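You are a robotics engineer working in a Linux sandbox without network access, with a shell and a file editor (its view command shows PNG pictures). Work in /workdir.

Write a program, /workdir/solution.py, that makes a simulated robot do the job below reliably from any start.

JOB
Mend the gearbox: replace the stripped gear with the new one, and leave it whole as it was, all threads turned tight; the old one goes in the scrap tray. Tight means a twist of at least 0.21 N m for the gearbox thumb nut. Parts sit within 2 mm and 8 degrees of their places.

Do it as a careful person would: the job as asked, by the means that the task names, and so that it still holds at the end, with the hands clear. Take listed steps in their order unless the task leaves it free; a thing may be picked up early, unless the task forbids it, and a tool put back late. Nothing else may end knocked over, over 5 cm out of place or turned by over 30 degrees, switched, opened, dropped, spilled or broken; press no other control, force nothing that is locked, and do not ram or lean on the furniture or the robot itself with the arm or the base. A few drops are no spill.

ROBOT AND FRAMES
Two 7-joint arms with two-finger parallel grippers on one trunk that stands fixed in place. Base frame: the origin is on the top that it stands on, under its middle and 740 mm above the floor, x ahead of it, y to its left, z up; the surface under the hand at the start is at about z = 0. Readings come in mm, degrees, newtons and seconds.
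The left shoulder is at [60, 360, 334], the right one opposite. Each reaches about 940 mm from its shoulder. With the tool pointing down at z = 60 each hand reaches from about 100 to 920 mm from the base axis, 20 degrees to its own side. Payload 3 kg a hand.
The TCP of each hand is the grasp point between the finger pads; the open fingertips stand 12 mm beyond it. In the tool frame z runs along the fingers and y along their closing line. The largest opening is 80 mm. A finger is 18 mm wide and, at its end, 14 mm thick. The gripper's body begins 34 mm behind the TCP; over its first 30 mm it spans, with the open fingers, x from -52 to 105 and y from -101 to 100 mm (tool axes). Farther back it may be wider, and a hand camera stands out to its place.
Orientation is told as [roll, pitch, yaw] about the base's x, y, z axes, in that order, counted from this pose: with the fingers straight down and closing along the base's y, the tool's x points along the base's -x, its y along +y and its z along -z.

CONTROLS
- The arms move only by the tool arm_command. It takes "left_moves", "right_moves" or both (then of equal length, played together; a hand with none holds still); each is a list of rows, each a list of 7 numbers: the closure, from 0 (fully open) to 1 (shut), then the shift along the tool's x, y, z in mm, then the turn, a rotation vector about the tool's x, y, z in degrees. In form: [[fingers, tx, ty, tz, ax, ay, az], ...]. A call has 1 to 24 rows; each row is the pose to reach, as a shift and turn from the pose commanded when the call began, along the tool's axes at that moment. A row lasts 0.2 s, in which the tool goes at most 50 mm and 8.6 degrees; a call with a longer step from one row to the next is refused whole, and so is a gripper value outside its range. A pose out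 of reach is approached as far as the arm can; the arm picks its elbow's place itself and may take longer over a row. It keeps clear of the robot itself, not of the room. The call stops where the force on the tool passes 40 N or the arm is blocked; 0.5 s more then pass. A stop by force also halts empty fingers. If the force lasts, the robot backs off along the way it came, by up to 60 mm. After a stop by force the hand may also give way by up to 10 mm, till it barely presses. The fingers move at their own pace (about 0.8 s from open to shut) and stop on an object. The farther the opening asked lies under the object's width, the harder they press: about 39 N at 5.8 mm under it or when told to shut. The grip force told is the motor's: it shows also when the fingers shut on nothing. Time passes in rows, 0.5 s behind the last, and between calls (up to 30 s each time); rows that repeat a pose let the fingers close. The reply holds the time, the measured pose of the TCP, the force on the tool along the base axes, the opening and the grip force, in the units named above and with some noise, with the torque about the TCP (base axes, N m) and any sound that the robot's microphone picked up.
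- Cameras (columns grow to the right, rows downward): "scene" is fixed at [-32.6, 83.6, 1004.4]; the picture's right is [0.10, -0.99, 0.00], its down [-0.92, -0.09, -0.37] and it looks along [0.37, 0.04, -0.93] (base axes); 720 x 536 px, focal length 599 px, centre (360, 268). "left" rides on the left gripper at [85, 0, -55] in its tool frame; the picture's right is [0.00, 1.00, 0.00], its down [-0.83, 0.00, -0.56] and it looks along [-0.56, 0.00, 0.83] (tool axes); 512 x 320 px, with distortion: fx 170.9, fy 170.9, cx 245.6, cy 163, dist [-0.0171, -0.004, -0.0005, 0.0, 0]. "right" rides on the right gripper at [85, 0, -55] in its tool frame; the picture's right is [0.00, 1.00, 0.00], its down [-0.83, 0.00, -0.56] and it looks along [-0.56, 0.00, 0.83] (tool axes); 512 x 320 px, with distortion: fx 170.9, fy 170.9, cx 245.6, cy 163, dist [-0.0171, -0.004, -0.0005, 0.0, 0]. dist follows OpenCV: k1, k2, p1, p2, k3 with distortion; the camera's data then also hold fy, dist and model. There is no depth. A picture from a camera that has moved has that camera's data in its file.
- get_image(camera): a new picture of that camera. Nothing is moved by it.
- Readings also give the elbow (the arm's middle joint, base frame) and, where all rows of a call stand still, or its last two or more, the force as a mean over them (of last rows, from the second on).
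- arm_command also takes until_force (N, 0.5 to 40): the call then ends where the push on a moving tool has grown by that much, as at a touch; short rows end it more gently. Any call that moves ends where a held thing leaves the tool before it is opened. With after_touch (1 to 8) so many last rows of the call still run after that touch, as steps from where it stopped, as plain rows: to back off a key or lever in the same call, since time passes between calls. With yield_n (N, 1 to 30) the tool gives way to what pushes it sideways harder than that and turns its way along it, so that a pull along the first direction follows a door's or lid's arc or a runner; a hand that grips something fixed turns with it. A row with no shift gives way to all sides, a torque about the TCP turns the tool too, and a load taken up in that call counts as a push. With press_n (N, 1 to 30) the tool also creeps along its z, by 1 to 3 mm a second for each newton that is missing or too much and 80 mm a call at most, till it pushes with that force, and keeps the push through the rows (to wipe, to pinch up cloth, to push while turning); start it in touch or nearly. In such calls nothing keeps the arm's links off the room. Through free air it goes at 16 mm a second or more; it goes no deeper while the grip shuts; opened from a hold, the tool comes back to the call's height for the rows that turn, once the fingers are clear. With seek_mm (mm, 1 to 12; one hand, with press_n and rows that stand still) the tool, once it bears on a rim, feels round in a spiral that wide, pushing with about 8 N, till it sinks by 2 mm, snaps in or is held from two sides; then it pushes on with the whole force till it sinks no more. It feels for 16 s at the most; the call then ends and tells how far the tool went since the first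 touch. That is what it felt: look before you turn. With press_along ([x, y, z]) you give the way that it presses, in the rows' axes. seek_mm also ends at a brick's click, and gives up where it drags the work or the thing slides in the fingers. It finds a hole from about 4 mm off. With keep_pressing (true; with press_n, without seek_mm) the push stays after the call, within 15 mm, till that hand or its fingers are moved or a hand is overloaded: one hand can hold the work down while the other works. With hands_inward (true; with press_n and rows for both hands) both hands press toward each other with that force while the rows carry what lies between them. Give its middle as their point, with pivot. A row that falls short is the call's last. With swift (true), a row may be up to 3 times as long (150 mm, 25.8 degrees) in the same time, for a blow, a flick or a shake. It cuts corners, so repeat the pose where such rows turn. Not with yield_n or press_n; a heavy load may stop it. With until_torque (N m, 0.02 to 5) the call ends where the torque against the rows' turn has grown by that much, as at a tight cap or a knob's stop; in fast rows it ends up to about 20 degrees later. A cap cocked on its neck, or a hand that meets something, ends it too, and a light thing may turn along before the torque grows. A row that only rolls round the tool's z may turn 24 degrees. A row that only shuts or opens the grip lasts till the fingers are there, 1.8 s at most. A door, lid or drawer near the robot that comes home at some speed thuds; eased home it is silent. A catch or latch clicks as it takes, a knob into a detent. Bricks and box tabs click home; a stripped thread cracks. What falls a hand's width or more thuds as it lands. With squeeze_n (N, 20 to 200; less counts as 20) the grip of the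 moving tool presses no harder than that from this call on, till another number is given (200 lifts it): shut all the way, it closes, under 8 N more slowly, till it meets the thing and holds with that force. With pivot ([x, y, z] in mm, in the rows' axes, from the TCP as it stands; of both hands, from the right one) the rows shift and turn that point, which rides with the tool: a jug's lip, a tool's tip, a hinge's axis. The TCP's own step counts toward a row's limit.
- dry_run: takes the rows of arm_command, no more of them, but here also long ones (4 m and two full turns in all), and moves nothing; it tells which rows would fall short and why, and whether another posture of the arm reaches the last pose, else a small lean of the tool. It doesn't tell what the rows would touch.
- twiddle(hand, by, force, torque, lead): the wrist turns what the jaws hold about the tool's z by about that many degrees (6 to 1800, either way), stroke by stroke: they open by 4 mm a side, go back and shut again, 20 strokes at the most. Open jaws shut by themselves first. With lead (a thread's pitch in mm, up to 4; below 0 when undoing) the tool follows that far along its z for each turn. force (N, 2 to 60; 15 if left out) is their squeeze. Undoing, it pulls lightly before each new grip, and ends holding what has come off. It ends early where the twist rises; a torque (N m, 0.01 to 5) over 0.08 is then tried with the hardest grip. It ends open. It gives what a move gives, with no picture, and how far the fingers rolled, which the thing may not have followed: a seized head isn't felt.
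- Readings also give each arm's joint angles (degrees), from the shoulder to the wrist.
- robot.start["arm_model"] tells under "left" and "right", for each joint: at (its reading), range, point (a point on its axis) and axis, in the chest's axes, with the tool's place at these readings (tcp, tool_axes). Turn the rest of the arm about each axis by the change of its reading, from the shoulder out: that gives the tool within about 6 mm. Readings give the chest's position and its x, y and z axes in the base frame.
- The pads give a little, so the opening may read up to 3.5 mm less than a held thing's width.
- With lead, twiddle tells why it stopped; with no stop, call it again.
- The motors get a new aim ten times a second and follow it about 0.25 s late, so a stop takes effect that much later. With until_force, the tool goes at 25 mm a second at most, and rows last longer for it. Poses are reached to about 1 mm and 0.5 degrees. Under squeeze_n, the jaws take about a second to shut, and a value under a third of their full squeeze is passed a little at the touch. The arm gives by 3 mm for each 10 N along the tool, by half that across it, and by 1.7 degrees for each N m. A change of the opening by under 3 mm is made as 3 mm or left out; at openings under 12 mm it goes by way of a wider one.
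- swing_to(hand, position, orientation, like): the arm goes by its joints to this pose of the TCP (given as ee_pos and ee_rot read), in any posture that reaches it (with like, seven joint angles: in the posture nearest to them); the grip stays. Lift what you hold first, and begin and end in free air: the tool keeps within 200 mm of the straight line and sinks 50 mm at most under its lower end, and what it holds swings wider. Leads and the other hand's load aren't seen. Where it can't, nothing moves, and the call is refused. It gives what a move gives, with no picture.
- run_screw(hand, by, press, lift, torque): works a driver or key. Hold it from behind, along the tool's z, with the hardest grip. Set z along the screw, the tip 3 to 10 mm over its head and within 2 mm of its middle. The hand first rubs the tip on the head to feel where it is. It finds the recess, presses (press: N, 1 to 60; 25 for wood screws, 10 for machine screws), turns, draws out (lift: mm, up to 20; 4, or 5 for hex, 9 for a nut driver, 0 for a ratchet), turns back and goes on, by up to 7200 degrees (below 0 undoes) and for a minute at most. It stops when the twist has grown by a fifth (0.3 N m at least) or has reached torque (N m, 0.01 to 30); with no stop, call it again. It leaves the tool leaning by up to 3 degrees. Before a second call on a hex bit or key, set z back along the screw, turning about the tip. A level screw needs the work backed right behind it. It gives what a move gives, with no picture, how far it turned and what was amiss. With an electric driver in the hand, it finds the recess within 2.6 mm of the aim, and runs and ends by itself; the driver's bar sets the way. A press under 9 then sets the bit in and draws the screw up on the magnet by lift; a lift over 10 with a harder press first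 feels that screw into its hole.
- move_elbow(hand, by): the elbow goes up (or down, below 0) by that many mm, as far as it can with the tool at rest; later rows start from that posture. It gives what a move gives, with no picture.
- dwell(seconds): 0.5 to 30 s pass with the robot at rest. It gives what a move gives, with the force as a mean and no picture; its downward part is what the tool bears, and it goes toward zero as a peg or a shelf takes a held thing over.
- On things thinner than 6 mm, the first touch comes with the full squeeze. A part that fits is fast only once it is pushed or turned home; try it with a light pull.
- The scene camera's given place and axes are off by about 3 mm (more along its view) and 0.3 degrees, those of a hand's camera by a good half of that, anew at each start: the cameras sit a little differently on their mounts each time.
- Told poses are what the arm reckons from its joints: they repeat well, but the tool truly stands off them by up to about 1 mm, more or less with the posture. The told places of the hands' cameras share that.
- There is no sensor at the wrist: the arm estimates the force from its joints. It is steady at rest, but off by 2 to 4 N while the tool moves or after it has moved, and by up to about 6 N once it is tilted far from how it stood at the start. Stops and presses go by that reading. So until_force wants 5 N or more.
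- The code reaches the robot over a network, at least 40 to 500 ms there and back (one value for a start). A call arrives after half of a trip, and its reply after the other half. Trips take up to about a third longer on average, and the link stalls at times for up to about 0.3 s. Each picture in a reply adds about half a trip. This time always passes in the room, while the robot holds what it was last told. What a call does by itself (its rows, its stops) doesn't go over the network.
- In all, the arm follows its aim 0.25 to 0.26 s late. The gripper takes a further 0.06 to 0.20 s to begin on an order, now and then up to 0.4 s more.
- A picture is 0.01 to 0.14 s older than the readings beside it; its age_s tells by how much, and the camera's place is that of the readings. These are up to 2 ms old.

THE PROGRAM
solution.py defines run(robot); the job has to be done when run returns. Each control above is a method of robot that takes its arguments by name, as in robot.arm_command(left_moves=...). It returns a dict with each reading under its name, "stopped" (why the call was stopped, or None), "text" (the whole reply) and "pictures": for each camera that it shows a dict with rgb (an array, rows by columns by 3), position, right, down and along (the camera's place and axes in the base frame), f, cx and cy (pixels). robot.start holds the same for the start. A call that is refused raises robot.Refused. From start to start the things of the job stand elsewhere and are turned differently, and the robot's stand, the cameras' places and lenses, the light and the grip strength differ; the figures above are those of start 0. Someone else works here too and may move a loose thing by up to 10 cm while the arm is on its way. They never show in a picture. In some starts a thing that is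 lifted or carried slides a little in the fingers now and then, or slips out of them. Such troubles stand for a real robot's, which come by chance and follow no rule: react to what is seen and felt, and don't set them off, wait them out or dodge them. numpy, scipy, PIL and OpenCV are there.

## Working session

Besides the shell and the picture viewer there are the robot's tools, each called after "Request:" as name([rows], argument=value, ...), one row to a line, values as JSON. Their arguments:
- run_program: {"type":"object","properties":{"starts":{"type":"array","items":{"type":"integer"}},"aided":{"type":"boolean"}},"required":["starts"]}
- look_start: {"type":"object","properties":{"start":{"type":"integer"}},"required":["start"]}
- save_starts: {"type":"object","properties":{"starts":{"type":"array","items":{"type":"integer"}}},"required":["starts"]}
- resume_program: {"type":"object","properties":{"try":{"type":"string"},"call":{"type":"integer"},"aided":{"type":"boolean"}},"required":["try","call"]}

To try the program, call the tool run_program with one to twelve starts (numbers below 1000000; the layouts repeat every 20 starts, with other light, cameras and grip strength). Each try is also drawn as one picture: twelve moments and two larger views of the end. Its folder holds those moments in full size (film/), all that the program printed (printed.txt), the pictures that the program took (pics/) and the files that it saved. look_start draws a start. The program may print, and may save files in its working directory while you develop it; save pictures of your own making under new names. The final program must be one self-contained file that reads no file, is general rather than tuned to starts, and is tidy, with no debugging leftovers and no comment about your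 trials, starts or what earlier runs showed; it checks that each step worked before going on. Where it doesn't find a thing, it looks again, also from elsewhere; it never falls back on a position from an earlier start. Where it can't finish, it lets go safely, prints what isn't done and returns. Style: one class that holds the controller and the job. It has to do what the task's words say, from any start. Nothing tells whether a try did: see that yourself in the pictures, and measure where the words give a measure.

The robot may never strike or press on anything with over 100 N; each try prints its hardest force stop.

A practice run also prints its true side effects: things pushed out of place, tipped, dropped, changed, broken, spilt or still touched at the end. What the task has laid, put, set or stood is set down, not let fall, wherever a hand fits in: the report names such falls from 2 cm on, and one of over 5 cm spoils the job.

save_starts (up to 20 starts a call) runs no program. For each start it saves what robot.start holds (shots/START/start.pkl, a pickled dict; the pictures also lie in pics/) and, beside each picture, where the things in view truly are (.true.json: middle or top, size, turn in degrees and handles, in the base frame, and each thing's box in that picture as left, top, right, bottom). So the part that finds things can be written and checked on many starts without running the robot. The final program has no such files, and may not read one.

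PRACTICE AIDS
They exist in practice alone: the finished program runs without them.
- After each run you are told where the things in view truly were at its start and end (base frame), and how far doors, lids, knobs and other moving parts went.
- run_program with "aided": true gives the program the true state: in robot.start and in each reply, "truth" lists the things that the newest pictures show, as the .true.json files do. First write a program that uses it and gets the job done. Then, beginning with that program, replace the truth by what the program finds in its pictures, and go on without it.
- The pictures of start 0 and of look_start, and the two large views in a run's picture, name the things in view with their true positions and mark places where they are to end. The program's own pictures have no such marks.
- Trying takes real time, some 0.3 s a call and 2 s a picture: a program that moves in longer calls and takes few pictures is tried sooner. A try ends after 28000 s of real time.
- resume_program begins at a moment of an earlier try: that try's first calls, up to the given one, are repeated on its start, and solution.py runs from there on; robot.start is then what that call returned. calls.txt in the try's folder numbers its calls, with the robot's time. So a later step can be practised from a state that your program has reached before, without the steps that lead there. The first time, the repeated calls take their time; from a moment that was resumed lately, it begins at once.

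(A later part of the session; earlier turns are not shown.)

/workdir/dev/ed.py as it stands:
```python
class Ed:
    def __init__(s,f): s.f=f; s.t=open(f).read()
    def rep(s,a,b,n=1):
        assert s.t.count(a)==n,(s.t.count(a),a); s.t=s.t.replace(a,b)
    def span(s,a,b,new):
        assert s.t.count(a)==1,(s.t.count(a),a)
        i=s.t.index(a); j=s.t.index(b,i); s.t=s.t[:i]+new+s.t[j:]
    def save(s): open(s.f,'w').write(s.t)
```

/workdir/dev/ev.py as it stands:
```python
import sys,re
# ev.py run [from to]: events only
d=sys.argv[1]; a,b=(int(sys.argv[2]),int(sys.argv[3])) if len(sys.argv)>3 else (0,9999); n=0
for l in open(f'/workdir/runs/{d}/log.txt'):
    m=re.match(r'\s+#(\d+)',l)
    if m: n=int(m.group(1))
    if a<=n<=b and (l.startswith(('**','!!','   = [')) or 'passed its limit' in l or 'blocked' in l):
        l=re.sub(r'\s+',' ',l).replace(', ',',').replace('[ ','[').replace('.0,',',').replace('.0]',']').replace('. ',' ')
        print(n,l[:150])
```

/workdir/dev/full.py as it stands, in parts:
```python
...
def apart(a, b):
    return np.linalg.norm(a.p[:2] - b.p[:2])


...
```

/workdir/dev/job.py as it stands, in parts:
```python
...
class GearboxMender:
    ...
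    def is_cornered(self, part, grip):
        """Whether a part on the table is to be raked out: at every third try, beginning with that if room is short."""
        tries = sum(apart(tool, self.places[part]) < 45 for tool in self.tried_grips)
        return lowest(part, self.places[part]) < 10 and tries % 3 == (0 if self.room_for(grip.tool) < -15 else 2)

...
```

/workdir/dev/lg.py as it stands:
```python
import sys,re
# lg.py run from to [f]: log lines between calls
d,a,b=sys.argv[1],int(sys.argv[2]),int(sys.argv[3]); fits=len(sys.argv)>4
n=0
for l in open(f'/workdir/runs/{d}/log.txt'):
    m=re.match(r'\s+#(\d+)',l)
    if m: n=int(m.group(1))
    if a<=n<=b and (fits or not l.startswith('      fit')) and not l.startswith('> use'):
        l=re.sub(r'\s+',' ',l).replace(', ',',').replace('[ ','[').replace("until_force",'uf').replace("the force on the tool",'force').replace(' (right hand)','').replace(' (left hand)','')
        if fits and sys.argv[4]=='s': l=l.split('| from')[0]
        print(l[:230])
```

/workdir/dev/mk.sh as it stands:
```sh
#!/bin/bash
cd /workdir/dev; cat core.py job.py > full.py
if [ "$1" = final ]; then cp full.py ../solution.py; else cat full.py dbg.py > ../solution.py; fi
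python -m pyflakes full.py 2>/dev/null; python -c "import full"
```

```bash
cd /workdir; cat dev/tw.py; python dev/ev.py 039_start118; n=$(grep -n "> tighten" runs/039_start118/log.txt | tail -1 | cut -d: -f1); tail -n +$n runs/039_start118/log.txt | grep "^   #" | sed 's/  */ /g' | awk '{$1=$1};1' | grep -o "#[0-9]*\|Tz [-0-9.]* w [0-9.]*" | paste -sd' ' | fold -w 220
```

```text
import re,sys,glob,numpy as np
for f in sorted(sum([glob.glob(f'/workdir/runs/{a}*/log.txt') for a in sys.argv[1:]],[])):
    L=open(f).read().split('\n')
    i=max(k for k,l in enumerate(L) if l.startswith('> reach_for thumb nut'))
    rows=[(m.group(1),float(m.group(2)),float(m.group(3))) for l in L[i:] if (m:=re.match(r'\s+#\d+ t\d+ [lr] (n\d+) .*Tz (\S+) w (\S+)',l))]
    out=[];k=0
    while k<len(rows):
        if rows[k][2]<30:
            idle=np.mean([r[1] for r in rows[k-6:k]]); j=k+1
            while j<len(rows) and rows[j][2]<30: j+=1
            out.append('[i%d] '%round(100*idle)+' '.join('%d%s'%(round(100*(r[1]-idle)),'*' if abs(r[2]-rows[k][2])>0.15 else '') for r in rows[k+1:j])); k=j
        else: k+=1
    print(f.split('/')[-2][4:],' || '.join(out))
11  = [238 39.8 70.6] yaw 67.2 tilt 0.0 mid [238 39.8 77.6] TRUE [] 
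11  = [238 39.8 85.1] turn 79 lean [-0 -0.] play 8 w 28 bonus 0 strain 17 of 24 
47  = [350 -100 14.6] turn 51 lean [0 0.] play 8 w 26 bonus 8 strain 3 of 240 
53  = [349.2 -100.5 1 ] yaw -165.0 tilt 0.7 mid [349.3 -100.4 8 ] TRUE [] 
55  = [237.5 40.3 62.6] yaw 67.5 tilt 0.0 mid [237.5 40.3 66.6] TRUE [] 
55  = [237.5 40.3 74.6] turn -101 lean [0 0.] play 4.5 w 26 bonus 150 strain 54 of 2 
63  = [390 0 11.9] turn -74 lean [0 0.] play 4.5 w 25 bonus 82 strain 12 of 240 
69  = [389.7 0.3 0.2] yaw 75.4 tilt 0.4 mid [389.8 0.4 4.2] TRUE [] 
71  = [237.6 40 41 ] yaw 67.3 tilt 0.0 mid [237.6 40 52 ] TRUE [] 
71  = [237.6 40 65 ] turn 19 lean [-0 0.] play 7 w 24 bonus 0 strain 1 of 24 
81  = [347.5 242.5 27.9] turn -1 lean [0 0.] play 7 w 23 bonus 0 strain 0 of 24 
87  = [348.2 242.2 2.7] yaw 163.8 tilt 0.7 mid [348.1 242.2 13.7] TRUE [] 
97  = [300.6 -216.1 2 ] yaw 1.8 tilt 1.6 mid [300.3 -216.2 13 ] TRUE [] 
97  = [299.9 -216.2 26 ] turn 6 lean [-0.4 1.5] play 14 w 24 bonus 0 strain 0 of 2160 
105  = [237.3 40 63.7] turn -10 lean [0 -0.] play 7 w 24 bonus 0 strain 1 of 24 
116  = [237.5 39.6 40 ] yaw 7.1 tilt 0.0 mid [237.5 39.6 51 ] TRUE [] 
118  = [389.3 -0.2 1 ] yaw 75.0 tilt 1.0 mid [389.3 -0.3 4.9] TRUE [] 
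118  = [389.5 -0.4 12.9] turn 45 lean [1 0.3] play 14 w 26 bonus 150 strain 3 of 844 
126  = [237.4 39.6 75.1] turn 50 lean [0 -0.] play 4.5 w 26 bonus 150 strain 3 of 2 
136  = [237.6 39.6 62.8] yaw 67.6 tilt 0.0 mid [237.6 39.6 66.8] TRUE [] 
138  = [349.3 -99.5 1.3] yaw -165.0 tilt 0.5 mid [349.3 -99.5 8.3] TRUE [] 
138  = [349.3 -99.6 15.8] turn 10 lean [0.5 -0 ] play 14 w 28 bonus 0 strain 1 of 2160 
148 !! MISHAP the fingers did not close well on the thumb nut 
156  = [371.7 -121.1 0.3] yaw -169.5 tilt 2.2 mid [371.6 -120.9 7.3] TRUE [] 
156  = [371.6 -120.6 14.8] turn -25 lean [-2.1 0.7] play 14 w 28 bonus 0 strain 2 of 2160 
165  = [238.3 39.3 84.8] turn 50 lean [0 -0.] play 8 w 28 bonus 0 strain 3 of 24 
199  = [237.2 39.5 70.8] yaw 67.4 tilt 0.0 mid [237.2 39.5 77.8] TRUE [] 
199  = [237.2 39.5 85.3] turn 50 lean [0 -0.] play 8 w 28 bonus 0 strain 3 of 24 
229  = [237.1 39.8 70.3] yaw 67.3 tilt 0.0 mid [237.1 39.8 77.3] TRUE [] 
#198 Tz -0.08 w 36.4 #199 #200 Tz -0.07 w 36.4 #201 Tz 0.26 w 36.4 #202 Tz 0.1 w 36.4 #203 #204 Tz 0.05 w 36.4 #205 Tz 0.14 w 36.4 #206 Tz 0.2 w 36.4 #207 Tz 0.13 w 36.4 #208 Tz 0.11 w 36.4 #209 Tz 0.28 w 36.4 #210 Tz 0.
15 w 36.4 #211 Tz 0.11 w 36.4 #212 Tz -0.01 w 36.4 #213 Tz -0.05 w 26.9 #214 Tz 0.12 w 26.9 #215 Tz 0.09 w 26.9 #216 Tz 0.21 w 26.9 #217 Tz 0.29 w 26.9 #218 Tz 0.27 w 26.9 #219 Tz 0.62 w 26.9 #220 Tz 0.48 w 26.9 #221 Tz 
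0.29 w 27.1 #222 Tz 0.3 w 27.1 #223 Tz 0.27 w 26.8 #224 Tz 0.57 w 26.6 #225 Tz 0.69 w 26.6 #226 Tz 0.49 w 26.6 #227 Tz 0.2 w 35.8 #228 Tz 0.03 w 35.8 #229 #230 Tz 0.09 w 35.8 #231 Tz 0.09 w 35.8
```

```bash
cd /workdir; python dev/tw.py 039; python dev/lg.py 039_start118 138 150 | cut -c1-200
```

```text
start110 [i-2] -10 8 -8 -16 -2 2 -16 12 -6 -3 -3 -12 -9 -2 10 11 14* || [i-12] 43 38 47* 41*
start111 [i8] 4 22 24 12* 12* 24* 39* 33* 39* 36*
start112 [i-10] -1 -12 9 -6 14 -13 -2 8 -1 -4 -10 -7 -15 9 -4 8 13 || [i-16] 40 55 56
start113 [i9] 1 -12 -14 -4 -11 11 34* 24* 24* 7* -12 29* 38* 46* 21 20* 7* 1 44* 49 26 28*
start114 [i-6] 8 8 -1 5 -1 2 21 8 11 -4 14 12 -10 -16 6 -11 -8 27 || [i-1] 13 43 51 48*
start115 [i-4] -6 -2 -2 8 15 4 -3 -11 4 -3 -1 1 7 10 16 11 24 || [i12] 35 30 17 14 -11* 28* 38* 26* 21 16 15 -9* 30* 14 10 5 12* 23 14 -3 -6* 24* 34 19 15 -3* 31* || [i-4] 19* 38 27 22* 16 20 38* 48* 43
start116 [i6] -14 -13 -9 -22 -4 -11 -5 -1 -3 -17 0 -4 -10 1 -26 16 -4 || [i8] 4 5 12 41 37* 28* 2* 3* -20* 29* 17* 17* 4* -4 21* 17* 4* -15 41 38* 23* 25* 16* 1* 6 17* || [i0] 24* 40* 42* 48
start117 [i5] 18 4* 33* 42* 43* 50*
start118 [i13] -1 -4 8 16 14 49 35 16* 17* 14 44* 56* 36*
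start119 [i-3] 4 -7 -6 -9 -7 -6 1 2 2 -7 3 -4 4 -1 3 7 4 || [i-1] 22 28 36 48 39
start122 [i4] 9 1 -1 1 -16 -9 -10 1 8 -11 -13 -10 0 -14 -6 0 8* || [i-10] 21 35 38 43 44
start123 [i-3] 5 16 11* 34* 42* 34* 48*
 #138 look left w 30.0 tcp [358.8,-123.4,118.8] 
 = [349.3 -99.5 1.3] yaw -165.0 tilt 0.5 mid [349.3 -99.5 8.3] TRUE [] 
> pick thumb nut 
> reach_for thumb nut 
 = [349.3 -99.6 15.8] turn 10 lean [0.5 -0. ] play 14 w 28 bonus 0 strain 1 of 2160 
 #139 t285 l n1 [357.9 -123.7 118.8] [-0.1,0.1,-69.6] F [0.5,0.4,1.4] Tz 0.13 w 42.0 Ey 213 lat 36 
 #140 t286 l n2 [349.8 -100. 120.2] [0.0,0.2,-60.0] F [1.2,0.4,1.0] Tz 0.19 w 42.0 Ey 223 lat 29 
 #141 t290 l n16 {'uf': 14} [349.3 -99.6 41. ] [-0.4,0.6,-60.2] F [0.3,-0.2,1.0] Tz 0.18 w 42.0 Ey 188 lat 39 
 #142 look left w 42.0 tcp [349.3,-99.6,41.0] 
 #143 t292 l n1 [348.5 -98.8 40.9] [0.3,0.2,-60.1] F [1.1,-0.5,0.5] Tz 0.08 w 42.0 Ey 187 lat 36 
 #144 t292 l n1 [349.4 -100.2 40.9] [0.3,0.2,-60.1] F [0.8,-0.5,0.2] Tz 0.08 w 42.0 Ey 187 lat 37 
 #145 t293 l n1 [348.4 -100. 40.9] [0.0,-0.3,-59.6] F [1.1,-0.3,0.7] Tz 0.07 w 42.0 Ey 187 lat 36 
 #146 t294 l n1 [348.9 -99.5 40.5] [0.0,-0.3,-60.1] F [1.7,-0.1,0.8] Tz 0.05 w 42.0 Ey 188 lat 37 
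 #147 t299 l n21 {'uf': 8} [349.2 -99.4 15.6] [0.0,-0.3,-60.1] F [1.6,0.3,1.5] Tz 0.25 w 42.0 Ey 176 lat 37 
 #148 t300 l n1 [349.2 -99.3 15.6] [0.0,-0.2,-60.1] F [1.6,0.4,1.3] Tz 0.24 w 0.0 Ey 176 lat 37 
!! MISHAP the fingers did not close well on the thumb nut 
 #149 t302 l n1 [349.2 -99.3 15.5] [0.0,-0.2,-60.1] F [1.5,0.4,1.3] Tz 0.25 w 36.0 Ey 176 lat 37 
 #150 t303 l n4 [349.2 -99.2 27.4] [0.0,-0.2,-60.1] F [3.0,-1.0,-0.5] Tz -0.14 w 36.0 Ey 181 lat 37 
> tighten 
> bring thumb nut gearbox 
> locate thumb nut 
```

View /workdir/runs/039_start112/film.png

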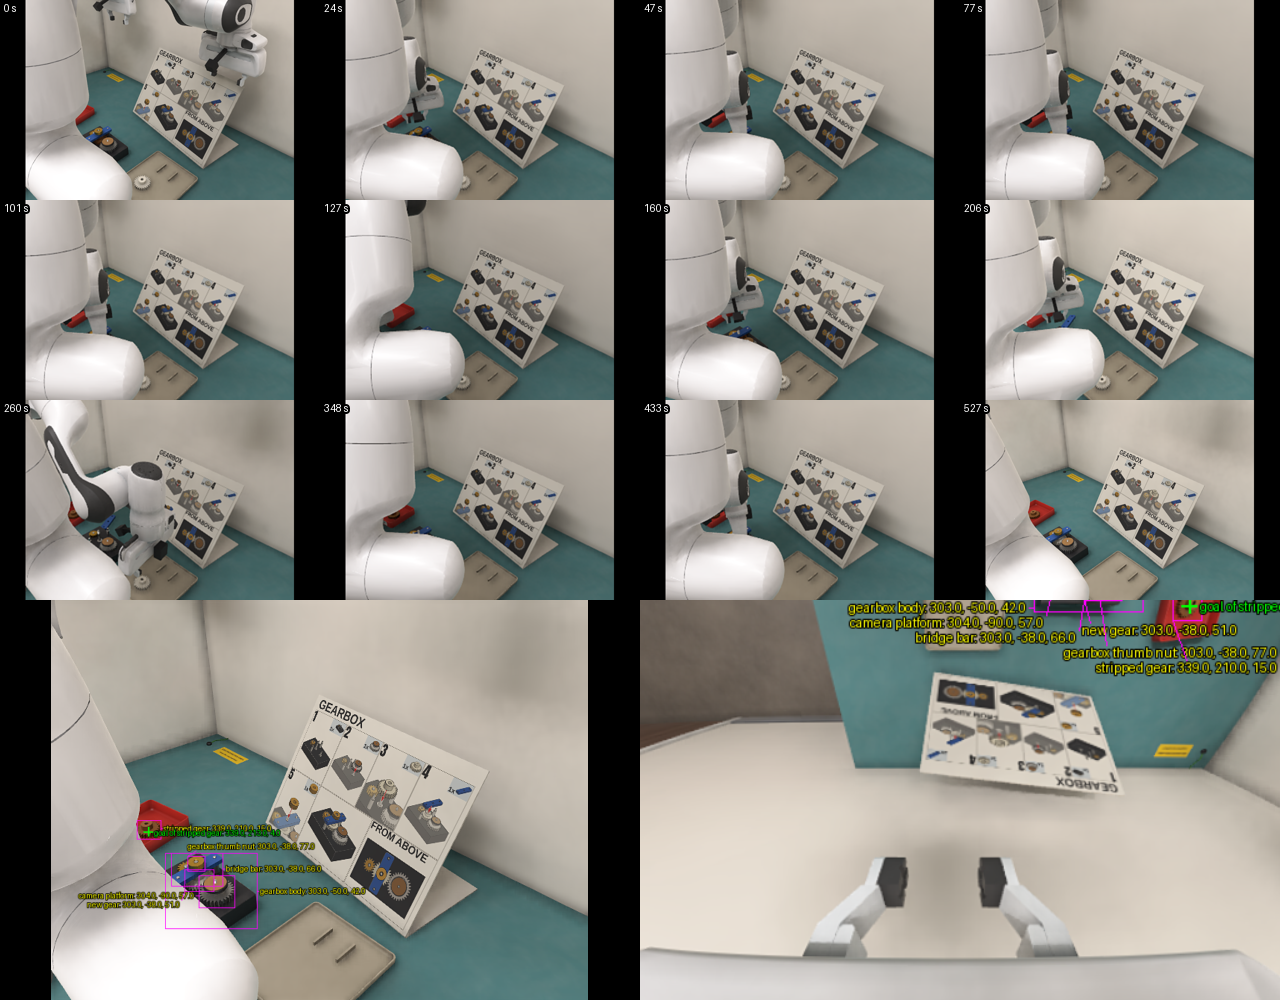

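Request:
run_program(starts=[120,121,124,125,126,127,128,129,130,131,132,133])

```text
start 120: the program ran to its end; ended at 549 s after 259 calls; force stops 0; side effects: none; picture: runs/040_start120/film.png
truly, at the start (base frame, mm): gearbox body middle [255.0, 50.0, 42.0], turned -90.0 degrees; camera platform middle [255.0, 10.0, 57.0], turned -90.0 degrees; bridge bar middle [255.0, 62.0, 66.0], turned -90.0 degrees; gearbox thumb nut middle [255.0, 62.0, 77.0], turned -90.0 degrees; stripped gear middle [257.0, 62.0, 51.0], turned -90.0 degrees; pan scrap top [299.0, 325.0, 4.0], turned -88.0 degrees; gearbox leaflet middle [566.0, 43.0, 133.0], turned -90.0 degrees; spares tray middle [285.0, -190.0, 6.0], turned -90.0 degrees; scrap tray middle [299.0, 325.0, 15.0], turned -88.0 degrees
truly, at the end (base frame, mm): gearbox body middle [255.0, 50.0, 42.0], turned -90.0 degrees; camera platform middle [255.0, 9.0, 57.0], turned -90.0 degrees; new gear middle [255.0, 62.0, 51.0], turned -75.0 degrees; bridge bar middle [255.0, 62.0, 66.0], turned -90.0 degrees; gearbox thumb nut middle [255.0, 62.0, 77.0], turned 164.0 degrees; stripped gear middle [299.0, 323.0, 15.0], turned -60.0 degrees; pan scrap top [299.0, 325.0, 4.0], turned -88.0 degrees
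Trying again: the stripped gear has slipped out of the fingers.
The gearbox is mended.
t 548.8 calls 259 emax 357.0 twists [-0.06, 0.1, 0.11, 0.06, 0.18, 0.23, 0.41, 0.34]

start 121: the program ran to its end; ended at 509 s after 245 calls; force stops 0; side effects: none; picture: runs/040_start121/film.png
truly, at the start (base frame, mm): gearbox body middle [312.0, 3.0, 42.0], turned -88.0 degrees; camera platform middle [314.0, -37.0, 57.0], turned -88.0 degrees; new gear middle [314.0, -212.0, 15.0], turned -88.0 degrees; bridge bar middle [312.0, 15.0, 66.0], turned -88.0 degrees; gearbox thumb nut middle [312.0, 15.0, 77.0], turned -88.0 degrees; stripped gear middle [313.0, 15.0, 51.0], turned -88.0 degrees; pan scrap top [386.0, 247.0, 4.0], turned -91.0 degrees; scrap tray middle [386.0, 247.0, 15.0], turned -91.0 degrees; gearbox leaflet middle [580.0, 55.0, 133.0], turned -91.0 degrees; spares tray middle [350.0, -236.0, 6.0], turned -88.0 degrees
truly, at the end (base frame, mm): gearbox body middle [312.0, 3.0, 42.0], turned -88.0 degrees; camera platform middle [314.0, -37.0, 57.0], turned -88.0 degrees; new gear middle [312.0, 15.0, 51.0], turned -73.0 degrees; bridge bar middle [312.0, 15.0, 66.0], turned -89.0 degrees; gearbox thumb nut middle [312.0, 15.0, 77.0], turned 0.0 degrees; stripped gear middle [389.0, 242.0, 15.0], turned -135.0 degrees; pan scrap top [386.0, 247.0, 4.0], turned -91.0 degrees
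The gearbox is mended.
t 508.9 calls 245 emax 358.1 twists [0.45, 0.37, 0.36, 0.19, 0.67, 0.57, 0.48, 0.47]

start 124: the program ran to its end; ended at 459 s after 259 calls; force stops 0; side effects: none; picture: runs/040_start124/film.png
truly, at the start (base frame, mm): gearbox body middle [310.0, -142.0, 42.0], turned -81.0 degrees; camera platform middle [316.0, -182.0, 57.0], turned -81.0 degrees; new gear middle [339.0, -355.0, 15.0], turned -81.0 degrees; bridge bar middle [308.0, -131.0, 66.0], turned -81.0 degrees; gearbox thumb nut middle [308.0, -131.0, 77.0], turned -81.0 degrees; stripped gear middle [310.0, -130.0, 51.0], turned -81.0 degrees; pan scrap top [344.0, 127.0, 4.0], turned -108.0 degrees; gearbox leaflet middle [545.0, -18.0, 133.0], turned -91.0 degrees; spares tray middle [377.0, -375.0, 6.0], turned -81.0 degrees; scrap tray middle [344.0, 127.0, 15.0], turned -108.0 degrees
truly, at the end (base frame, mm): gearbox body middle [309.0, -142.0, 42.0], turned -80.0 degrees; camera platform middle [316.0, -182.0, 57.0], turned -80.0 degrees; new gear middle [307.0, -130.0, 51.0], turned -51.0 degrees; bridge bar middle [308.0, -130.0, 66.0], turned -80.0 degrees; gearbox thumb nut middle [307.0, -131.0, 77.0], turned 40.0 degrees; stripped gear middle [346.0, 121.0, 15.0], turned -143.0 degrees; pan scrap top [344.0, 127.0, 4.0], turned -108.0 degrees
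The gearbox is mended.
t 459.0 calls 259 emax 357.0 twists [0.42, 0.32, 0.27, 0.22, 0.47, 0.54, 0.38, 0.47]

start 125: the program ran to its end; ended at 459 s after 247 calls; force stops 0; side effects: none; picture: runs/040_start125/film.png
truly, at the start (base frame, mm): gearbox body middle [305.0, 0.0, 42.0], turned -90.0 degrees; camera platform middle [305.0, -40.0, 57.0], turned -90.0 degrees; new gear middle [300.0, -215.0, 15.0], turned -90.0 degrees; bridge bar middle [305.0, 12.0, 66.0], turned -90.0 degrees; gearbox thumb nut middle [305.0, 12.0, 77.0], turned -90.0 degrees; stripped gear middle [307.0, 12.0, 51.0], turned -90.0 degrees; pan scrap top [365.0, 228.0, 4.0], turned -90.0 degrees; gearbox leaflet middle [575.0, 66.0, 133.0], turned -82.0 degrees; spares tray middle [335.0, -240.0, 6.0], turned -90.0 degrees; scrap tray middle [365.0, 228.0, 15.0], turned -90.0 degrees
truly, at the end (base frame, mm): gearbox body middle [305.0, 0.0, 42.0], turned -90.0 degrees; camera platform middle [305.0, -40.0, 57.0], turned -90.0 degrees; new gear middle [305.0, 12.0, 51.0], turned -76.0 degrees; bridge bar middle [305.0, 12.0, 66.0], turned -90.0 degrees; gearbox thumb nut middle [305.0, 12.0, 77.0], turned 179.0 degrees; stripped gear middle [367.0, 223.0, 15.0], turned -135.0 degrees; pan scrap top [365.0, 228.0, 4.0], turned -90.0 degrees
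The gearbox is mended.
t 458.8 calls 247 emax 357.0 twists [0.11, 0.02, 0.08, 0.11, 0.11, 0.2, 0.49, 0.3]

start 126: the program ran to its end; ended at 588 s after 271 calls; force stops 0; side effects: none; picture: runs/040_start126/film.png
truly, at the start (base frame, mm): gearbox body middle [255.0, -50.0, 42.0], turned -90.0 degrees; camera platform middle [255.0, -90.0, 57.0], turned -90.0 degrees; new gear middle [250.0, -265.0, 15.0], turned -90.0 degrees; bridge bar middle [255.0, -38.0, 66.0], turned -90.0 degrees; gearbox thumb nut middle [255.0, -38.0, 77.0], turned -90.0 degrees; stripped gear middle [257.0, -38.0, 51.0], turned -90.0 degrees; pan scrap top [319.0, 211.0, 4.0], turned -77.0 degrees; gearbox leaflet middle [545.0, 66.0, 133.0], turned -87.0 degrees; spares tray middle [285.0, -290.0, 6.0], turned -90.0 degrees; scrap tray middle [319.0, 211.0, 15.0], turned -77.0 degrees
truly, at the end (base frame, mm): gearbox body middle [254.0, -50.0, 42.0], turned -90.0 degrees; camera platform middle [255.0, -90.0, 57.0], turned -90.0 degrees; new gear middle [254.0, -38.0, 51.0], turned 1.0 degrees; bridge bar middle [254.0, -38.0, 66.0], turned -90.0 degrees; gearbox thumb nut middle [254.0, -38.0, 77.0], turned 170.0 degrees; stripped gear middle [318.0, 210.0, 15.0], turned 179.0 degrees; pan scrap top [319.0, 212.0, 4.0], turned -77.0 degrees
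Trying again: the bridge bar is no longer where it was.
Trying again: the bridge bar could not be gripped where it lay.
The gearbox is mended.
t 587.6 calls 271 emax 358.1 twists [0.01, 0.01, 0.04, 0.28, 0.37, 0.36, 0.44, 0.4]

start 127: the program ran to its end; ended at 453 s after 238 calls; force stops 0; side effects: none; picture: runs/040_start127/film.png
truly, at the start (base frame, mm): gearbox body middle [305.0, 0.0, 42.0], turned -90.0 degrees; camera platform middle [305.0, -40.0, 57.0], turned -90.0 degrees; new gear middle [300.0, -215.0, 15.0], turned -90.0 degrees; bridge bar middle [305.0, 12.0, 66.0], turned -90.0 degrees; gearbox thumb nut middle [305.0, 12.0, 77.0], turned -90.0 degrees; stripped gear middle [307.0, 12.0, 51.0], turned -90.0 degrees; pan scrap top [363.0, 246.0, 4.0], turned -61.0 degrees; gearbox leaflet middle [587.0, -70.0, 133.0], turned -95.0 degrees; scrap tray middle [363.0, 246.0, 15.0], turned -61.0 degrees; spares tray middle [335.0, -240.0, 6.0], turned -90.0 degrees
truly, at the end (base frame, mm): gearbox body middle [305.0, 0.0, 42.0], turned -90.0 degrees; camera platform middle [305.0, -40.0, 57.0], turned -90.0 degrees; new gear middle [305.0, 12.0, 51.0], turned -75.0 degrees; bridge bar middle [305.0, 12.0, 66.0], turned -90.0 degrees; gearbox thumb nut middle [305.0, 12.0, 77.0], turned 170.0 degrees; stripped gear middle [366.0, 241.0, 15.0], turned -135.0 degrees; pan scrap top [363.0, 246.0, 4.0], turned -61.0 degrees
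The gearbox is mended.
t 452.6 calls 238 emax 359.0 twists [0.0, 0.06, 0.08, -0.09, 0.3, 0.25, 0.48, 0.49]

start 128: the program ran to its end; ended at 430 s after 221 calls; force stops 0; side effects: none; picture: runs/040_start128/film.png
truly, at the start (base frame, mm): gearbox body middle [253.0, 83.0, 42.0], turned -107.0 degrees; camera platform middle [241.0, 45.0, 57.0], turned -107.0 degrees; new gear middle [300.0, -165.0, 15.0], turned -90.0 degrees; bridge bar middle [256.0, 95.0, 66.0], turned -107.0 degrees; gearbox thumb nut middle [256.0, 95.0, 77.0], turned -107.0 degrees; stripped gear middle [258.0, 94.0, 51.0], turned -107.0 degrees; pan scrap top [375.0, 280.0, 4.0], turned -93.0 degrees; gearbox leaflet middle [630.0, 97.0, 133.0], turned -91.0 degrees; scrap tray middle [375.0, 280.0, 15.0], turned -93.0 degrees; spares tray middle [335.0, -190.0, 6.0], turned -90.0 degrees
truly, at the end (base frame, mm): gearbox body middle [253.0, 83.0, 42.0], turned -107.0 degrees; camera platform middle [241.0, 45.0, 57.0], turned -107.0 degrees; new gear middle [256.0, 95.0, 51.0], turned -93.0 degrees; bridge bar middle [257.0, 95.0, 66.0], turned -107.0 degrees; gearbox thumb nut middle [256.0, 95.0, 77.0], turned 86.0 degrees; stripped gear middle [375.0, 274.0, 15.0], turned -135.0 degrees; pan scrap top [375.0, 280.0, 4.0], turned -93.0 degrees
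The gearbox is mended.
t 429.9 calls 221 emax 356.0 twists [0.31, 0.05, 0.09, 0.13, 0.36, 0.53, 0.44, 0.25]

start 129: the program ran to its end; ended at 504 s after 255 calls; force stops 0; side effects: none; picture: runs/040_start129/film.png
truly, at the start (base frame, mm): gearbox body middle [192.0, 80.0, 42.0], turned -113.0 degrees; camera platform middle [176.0, 43.0, 57.0], turned -113.0 degrees; new gear middle [250.0, -165.0, 15.0], turned -90.0 degrees; bridge bar middle [196.0, 91.0, 66.0], turned -113.0 degrees; gearbox thumb nut middle [196.0, 91.0, 77.0], turned -113.0 degrees; stripped gear middle [198.0, 91.0, 51.0], turned -113.0 degrees; pan scrap top [335.0, 312.0, 4.0], turned -90.0 degrees; gearbox leaflet middle [566.0, 53.0, 133.0], turned -89.0 degrees; scrap tray middle [335.0, 312.0, 15.0], turned -90.0 degrees; spares tray middle [285.0, -190.0, 6.0], turned -90.0 degrees
truly, at the end (base frame, mm): gearbox body middle [192.0, 80.0, 42.0], turned -113.0 degrees; camera platform middle [176.0, 43.0, 57.0], turned -115.0 degrees; new gear middle [197.0, 91.0, 51.0], turned 82.0 degrees; bridge bar middle [197.0, 91.0, 66.0], turned -113.0 degrees; gearbox thumb nut middle [196.0, 91.0, 77.0], turned -64.0 degrees; stripped gear middle [338.0, 307.0, 15.0], turned -136.0 degrees; pan scrap top [335.0, 312.0, 4.0], turned -90.0 degrees
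The gearbox is mended.
t 503.9 calls 255 emax 359.0 twists [0.1, 0.12, 0.08, 0.04, 0.11, 0.15, 0.46, 0.47]

start 130: the program ran to its end; ended at 683 s after 312 calls; force stops 0; side effects: none; picture: runs/040_start130/film.png
truly, at the start (base frame, mm): gearbox body middle [305.0, 0.0, 42.0], turned -90.0 degrees; camera platform middle [305.0, -40.0, 57.0], turned -90.0 degrees; new gear middle [300.0, -215.0, 15.0], turned -90.0 degrees; bridge bar middle [305.0, 12.0, 66.0], turned -90.0 degrees; gearbox thumb nut middle [305.0, 12.0, 77.0], turned -90.0 degrees; stripped gear middle [307.0, 12.0, 51.0], turned -90.0 degrees; pan scrap top [387.0, 247.0, 4.0], turned -110.0 degrees; scrap tray middle [387.0, 247.0, 15.0], turned -110.0 degrees; gearbox leaflet middle [585.0, -81.0, 133.0], turned -96.0 degrees; spares tray middle [335.0, -240.0, 6.0], turned -90.0 degrees
truly, at the end (base frame, mm): gearbox body middle [305.0, 0.0, 42.0], turned -90.0 degrees; camera platform middle [305.0, -40.0, 57.0], turned -90.0 degrees; new gear middle [305.0, 12.0, 51.0], turned -75.0 degrees; bridge bar middle [305.0, 12.0, 66.0], turned -90.0 degrees; gearbox thumb nut middle [305.0, 12.0, 77.0], turned 163.0 degrees; stripped gear middle [386.0, 243.0, 15.0], turned -136.0 degrees; pan scrap top [387.0, 247.0, 4.0], turned -110.0 degrees
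Trying again: the bridge bar is no longer where it was.
Trying again: the bridge bar could not be gripped where it lay.
Trying again: the bridge bar could not be gripped where it lay.
The gearbox is mended.
t 682.6 calls 312 emax 358.0 twists [0.36, 0.27, 0.22, 0.13, 0.43, 0.55, 0.45, 0.41]

start 131: the program ran to its end; ended at 454 s after 209 calls; force stops 0; side effects: none; picture: runs/040_start131/film.png
truly, at the start (base frame, mm): gearbox body middle [231.0, 140.0, 42.0], turned -105.0 degrees; camera platform middle [221.0, 101.0, 57.0], turned -105.0 degrees; new gear middle [300.0, -115.0, 15.0], turned -90.0 degrees; bridge bar middle [235.0, 151.0, 66.0], turned -105.0 degrees; gearbox thumb nut middle [235.0, 151.0, 77.0], turned -105.0 degrees; stripped gear middle [236.0, 151.0, 51.0], turned -105.0 degrees; pan scrap top [367.0, 333.0, 4.0], turned -96.0 degrees; gearbox leaflet middle [589.0, 71.0, 133.0], turned -100.0 degrees; scrap tray middle [367.0, 333.0, 15.0], turned -96.0 degrees; spares tray middle [335.0, -140.0, 6.0], turned -90.0 degrees
truly, at the end (base frame, mm): gearbox body middle [231.0, 140.0, 42.0], turned -105.0 degrees; camera platform middle [221.0, 101.0, 57.0], turned -106.0 degrees; new gear middle [234.0, 151.0, 51.0], turned -45.0 degrees; bridge bar middle [234.0, 151.0, 66.0], turned -106.0 degrees; gearbox thumb nut middle [234.0, 151.0, 77.0], turned 124.0 degrees; stripped gear middle [366.0, 328.0, 15.0], turned -136.0 degrees; pan scrap top [367.0, 333.0, 4.0], turned -96.0 degrees
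The gearbox is mended.
t 453.9 calls 209 emax 355.1 twists [0.02, -0.12, -0.08, 0.06, 0.29, 0.21, 0.35, 0.38]

start 132: the program ran to its end; ended at 485 s after 231 calls; force stops 0; side effects: none; picture: runs/040_start132/film.png
truly, at the start (base frame, mm): gearbox body middle [305.0, -50.0, 42.0], turned -90.0 degrees; camera platform middle [305.0, -90.0, 57.0], turned -90.0 degrees; new gear middle [300.0, -265.0, 15.0], turned -90.0 degrees; bridge bar middle [305.0, -38.0, 66.0], turned -90.0 degrees; gearbox thumb nut middle [305.0, -38.0, 77.0], turned -90.0 degrees; stripped gear middle [307.0, -38.0, 51.0], turned -90.0 degrees; pan scrap top [339.0, 213.0, 4.0], turned -81.0 degrees; gearbox leaflet middle [603.0, -165.0, 133.0], turned -97.0 degrees; spares tray middle [335.0, -290.0, 6.0], turned -90.0 degrees; scrap tray middle [339.0, 213.0, 15.0], turned -81.0 degrees
truly, at the end (base frame, mm): gearbox body middle [306.0, -50.0, 42.0], turned -90.0 degrees; camera platform middle [305.0, -90.0, 57.0], turned -89.0 degrees; new gear middle [306.0, -38.0, 51.0], turned -77.0 degrees; bridge bar middle [306.0, -38.0, 66.0], turned -90.0 degrees; gearbox thumb nut middle [306.0, -38.0, 77.0], turned 17.0 degrees; stripped gear middle [337.0, 212.0, 15.0], turned -75.0 degrees; pan scrap top [339.0, 213.0, 4.0], turned -81.0 degrees
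The gearbox is mended.
t 484.8 calls 231 emax 356.0 twists [-0.02, -0.03, -0.04, 0.06, 0.35, 0.41, 0.45, 0.46]

start 133: the program ran to its end; ended at 460 s after 221 calls; force stops 0; side effects: none; picture: runs/040_start133/film.png
truly, at the start (base frame, mm): gearbox body middle [284.0, -69.0, 42.0], turned -137.0 degrees; camera platform middle [255.0, -96.0, 57.0], turned -137.0 degrees; new gear middle [343.0, -334.0, 15.0], turned -85.0 degrees; bridge bar middle [292.0, -60.0, 66.0], turned -137.0 degrees; gearbox thumb nut middle [292.0, -60.0, 77.0], turned -137.0 degrees; stripped gear middle [294.0, -61.0, 51.0], turned -137.0 degrees; pan scrap top [391.0, 138.0, 4.0], turned -64.0 degrees; gearbox leaflet middle [620.0, -110.0, 133.0], turned -89.0 degrees; scrap tray middle [391.0, 138.0, 15.0], turned -64.0 degrees; spares tray middle [380.0, -356.0, 6.0], turned -85.0 degrees
truly, at the end (base frame, mm): gearbox body middle [284.0, -69.0, 42.0], turned -137.0 degrees; camera platform middle [254.0, -96.0, 57.0], turned -135.0 degrees; new gear middle [292.0, -60.0, 51.0], turned -108.0 degrees; bridge bar middle [293.0, -61.0, 66.0], turned -137.0 degrees; gearbox thumb nut middle [293.0, -60.0, 77.0], turned 59.0 degrees; stripped gear middle [391.0, 134.0, 15.0], turned -166.0 degrees; pan scrap top [391.0, 138.0, 4.0], turned -64.0 degrees
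The gearbox is mended.
t 459.7 calls 221 emax 360.0 twists [0.08, 0.29, 0.22, 0.13, 0.41, 0.44, 0.39, 0.58]
```

```bash
cd /workdir; for r in 126 130; do echo == $r; awk '/MISHAP the bridge bar is no longer/{f=1} f' runs/040_start$r/log.txt | grep -v "^      fit" | grep -E "^   = |MISHAP|> rake|'until_force': 10|> park|> fit_on" | sed 's/  */ /g' | cut -c1-170 | head -22; done
```

```text
== 126
!! MISHAP the bridge bar is no longer where it was
 = [ 385.2 -471.5 0.1] yaw 88.5 tilt 0.8 mid [ 385.2 -471.4 4.1] TRUE []
 = [ 385.2 -471.3 12.1] turn 5 lean [ 0.1 -0.8] play 14 w 26 bonus 150 strain 0 of 844
> rake bridge bar
 = [ 385.2 -497.2 16.4] turn -79 lean [-12. 0.] play 0 w 16 bonus -12 strain 21 of 200
 #147 t350 r n16 {'until_force': 10} [ 385.8 -481.8 16.1] [-0.2, -12.0, -89.9] F [2.0, -0.7, 0.4] Tz -0.01 w 15.8 Ey -346 lat 81 stopped in row 6 (right hand): the force 
!! MISHAP the bridge bar could not be gripped where it lay
 = [ 385.2 -457.6 -0.2] yaw 90.0 tilt 2.2 mid [ 385.2 -457.7 3.8] TRUE []
 = [ 385.2 -458. 11.8] turn 5 lean [0. 2.2] play 14 w 26 bonus 150 strain 0 of 844
> fit_on
 = [255.1 -38. 75. ] turn -71 lean [0. 0.] play 4.5 w 26 bonus 150 strain 8 of 2
 = [254.7 -37.8 62.9] yaw 90.1 tilt 0.0 mid [254.7 -37.8 66.9] TRUE []
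 = [209.8 139.3 0.9] yaw -180.0 tilt 0.8 mid [209.8 139.4 7.9] TRUE []
 = [209.8 139.5 15.4] turn 5 lean [0.8 0. ] play 14 w 28 bonus 0 strain 0 of 2160
> fit_on
 = [254.2 -37.8 84.2] turn -71 lean [0. 0.] play 8 w 28 bonus 0 strain 8 of 24
 = False
 = [254.7 -38.2 71. ] yaw 90.0 tilt 0.0 mid [254.7 -38.2 78. ] TRUE []
 = [254.7 -38.2 85.5] turn -71 lean [0. 0.] play 8 w 28 bonus 0 strain 8 of 24
 = [254.3 -37.9 70.4] yaw 90.2 tilt 0.0 mid [254.3 -37.9 77.4] TRUE []
 = True
== 130
!! MISHAP the bridge bar is no longer where it was
 = [ 452.4 -354.2 0.2] yaw 87.3 tilt 0.5 mid [ 452.4 -354.2 4.2] TRUE []
 = [ 452.4 -354.1 12.2] turn -16 lean [ 0.2 -0.5] play 14 w 26 bonus 150 strain 1 of 844
> rake bridge bar
 = [ 489. -317.6 17.5] turn 27 lean [-24. 0.] play 0 w 16 bonus -24 strain 107 of 200
 #145 t357 r n16 {'until_force': 10} [ 446.4 -361. 18. ] [0.3, -23.9, 45.0] F [1.8, -1.3, 1.6] Tz 0.08 w 15.9 Ey -392 lat -32 
!! MISHAP the bridge bar could not be gripped where it lay
 = [ 428.9 -377.9 0.1] yaw 59.1 tilt 0.1 mid [ 428.9 -377.9 4.1] TRUE []
 = [ 428.9 -377.9 12.1] turn -40 lean [-0. 0.1] play 14 w 26 bonus 150 strain 2 of 884
> rake bridge bar
 = [ 453.7 -353.2 16.2] turn 32 lean [-8. 0.] play 0 w 16 bonus -8 strain 3 of 200
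 #159 t402 r n16 {'until_force': 10} [ 423.5 -382.8 16.7] [-0.1, -8.0, 44.7] F [0.4, -1.8, 0.4] Tz -0.02 w 15.9 Ey -419 lat -48 stopped in row 13 (right hand): the force 
!! MISHAP the bridge bar could not be gripped where it lay
 = [ 406.8 -400. 0. ] yaw 44.9 tilt 0.9 mid [ 406.8 -400. 4. ] TRUE []
 = [ 406.7 -400.1 12. ] turn -50 lean [-0.1 0.9] play 14 w 26 bonus 150 strain 3 of 844
> fit_on
 = [304.2 11.5 75.4] turn -69 lean [ 0. -0.] play 4.5 w 26 bonus 150 strain 6 of 2
 = [304.9 11.9 62.9] yaw 90.4 tilt 0.0 mid [304.9 11.9 66.9] TRUE []
 = [229.9 179.2 0.8] yaw -165.0 tilt 0.9 mid [229.9 179.3 7.8] TRUE []
 = [229.9 179.4 15.3] turn 20 lean [0.8 0.3] play 14 w 28 bonus 0 strain 1 of 2160
> fit_on
 = [304.8 11.9 84.6] turn -69 lean [ 0. -0.] play 8 w 28 bonus 0 strain 6 of 24
```

```bash
cd /workdir/dev; cat > /tmp/edit.py <<'EOF'
from ed import Ed
e=Ed('job.py')
e.rep('apart(tool, self.places[part]) < 45 for tool','apart(tool, self.places[part]) < 70 for tool')
e.save()
EOF
PYTHONPATH=. python /tmp/edit.py; ./mk.sh
```

```text
(no output)
```

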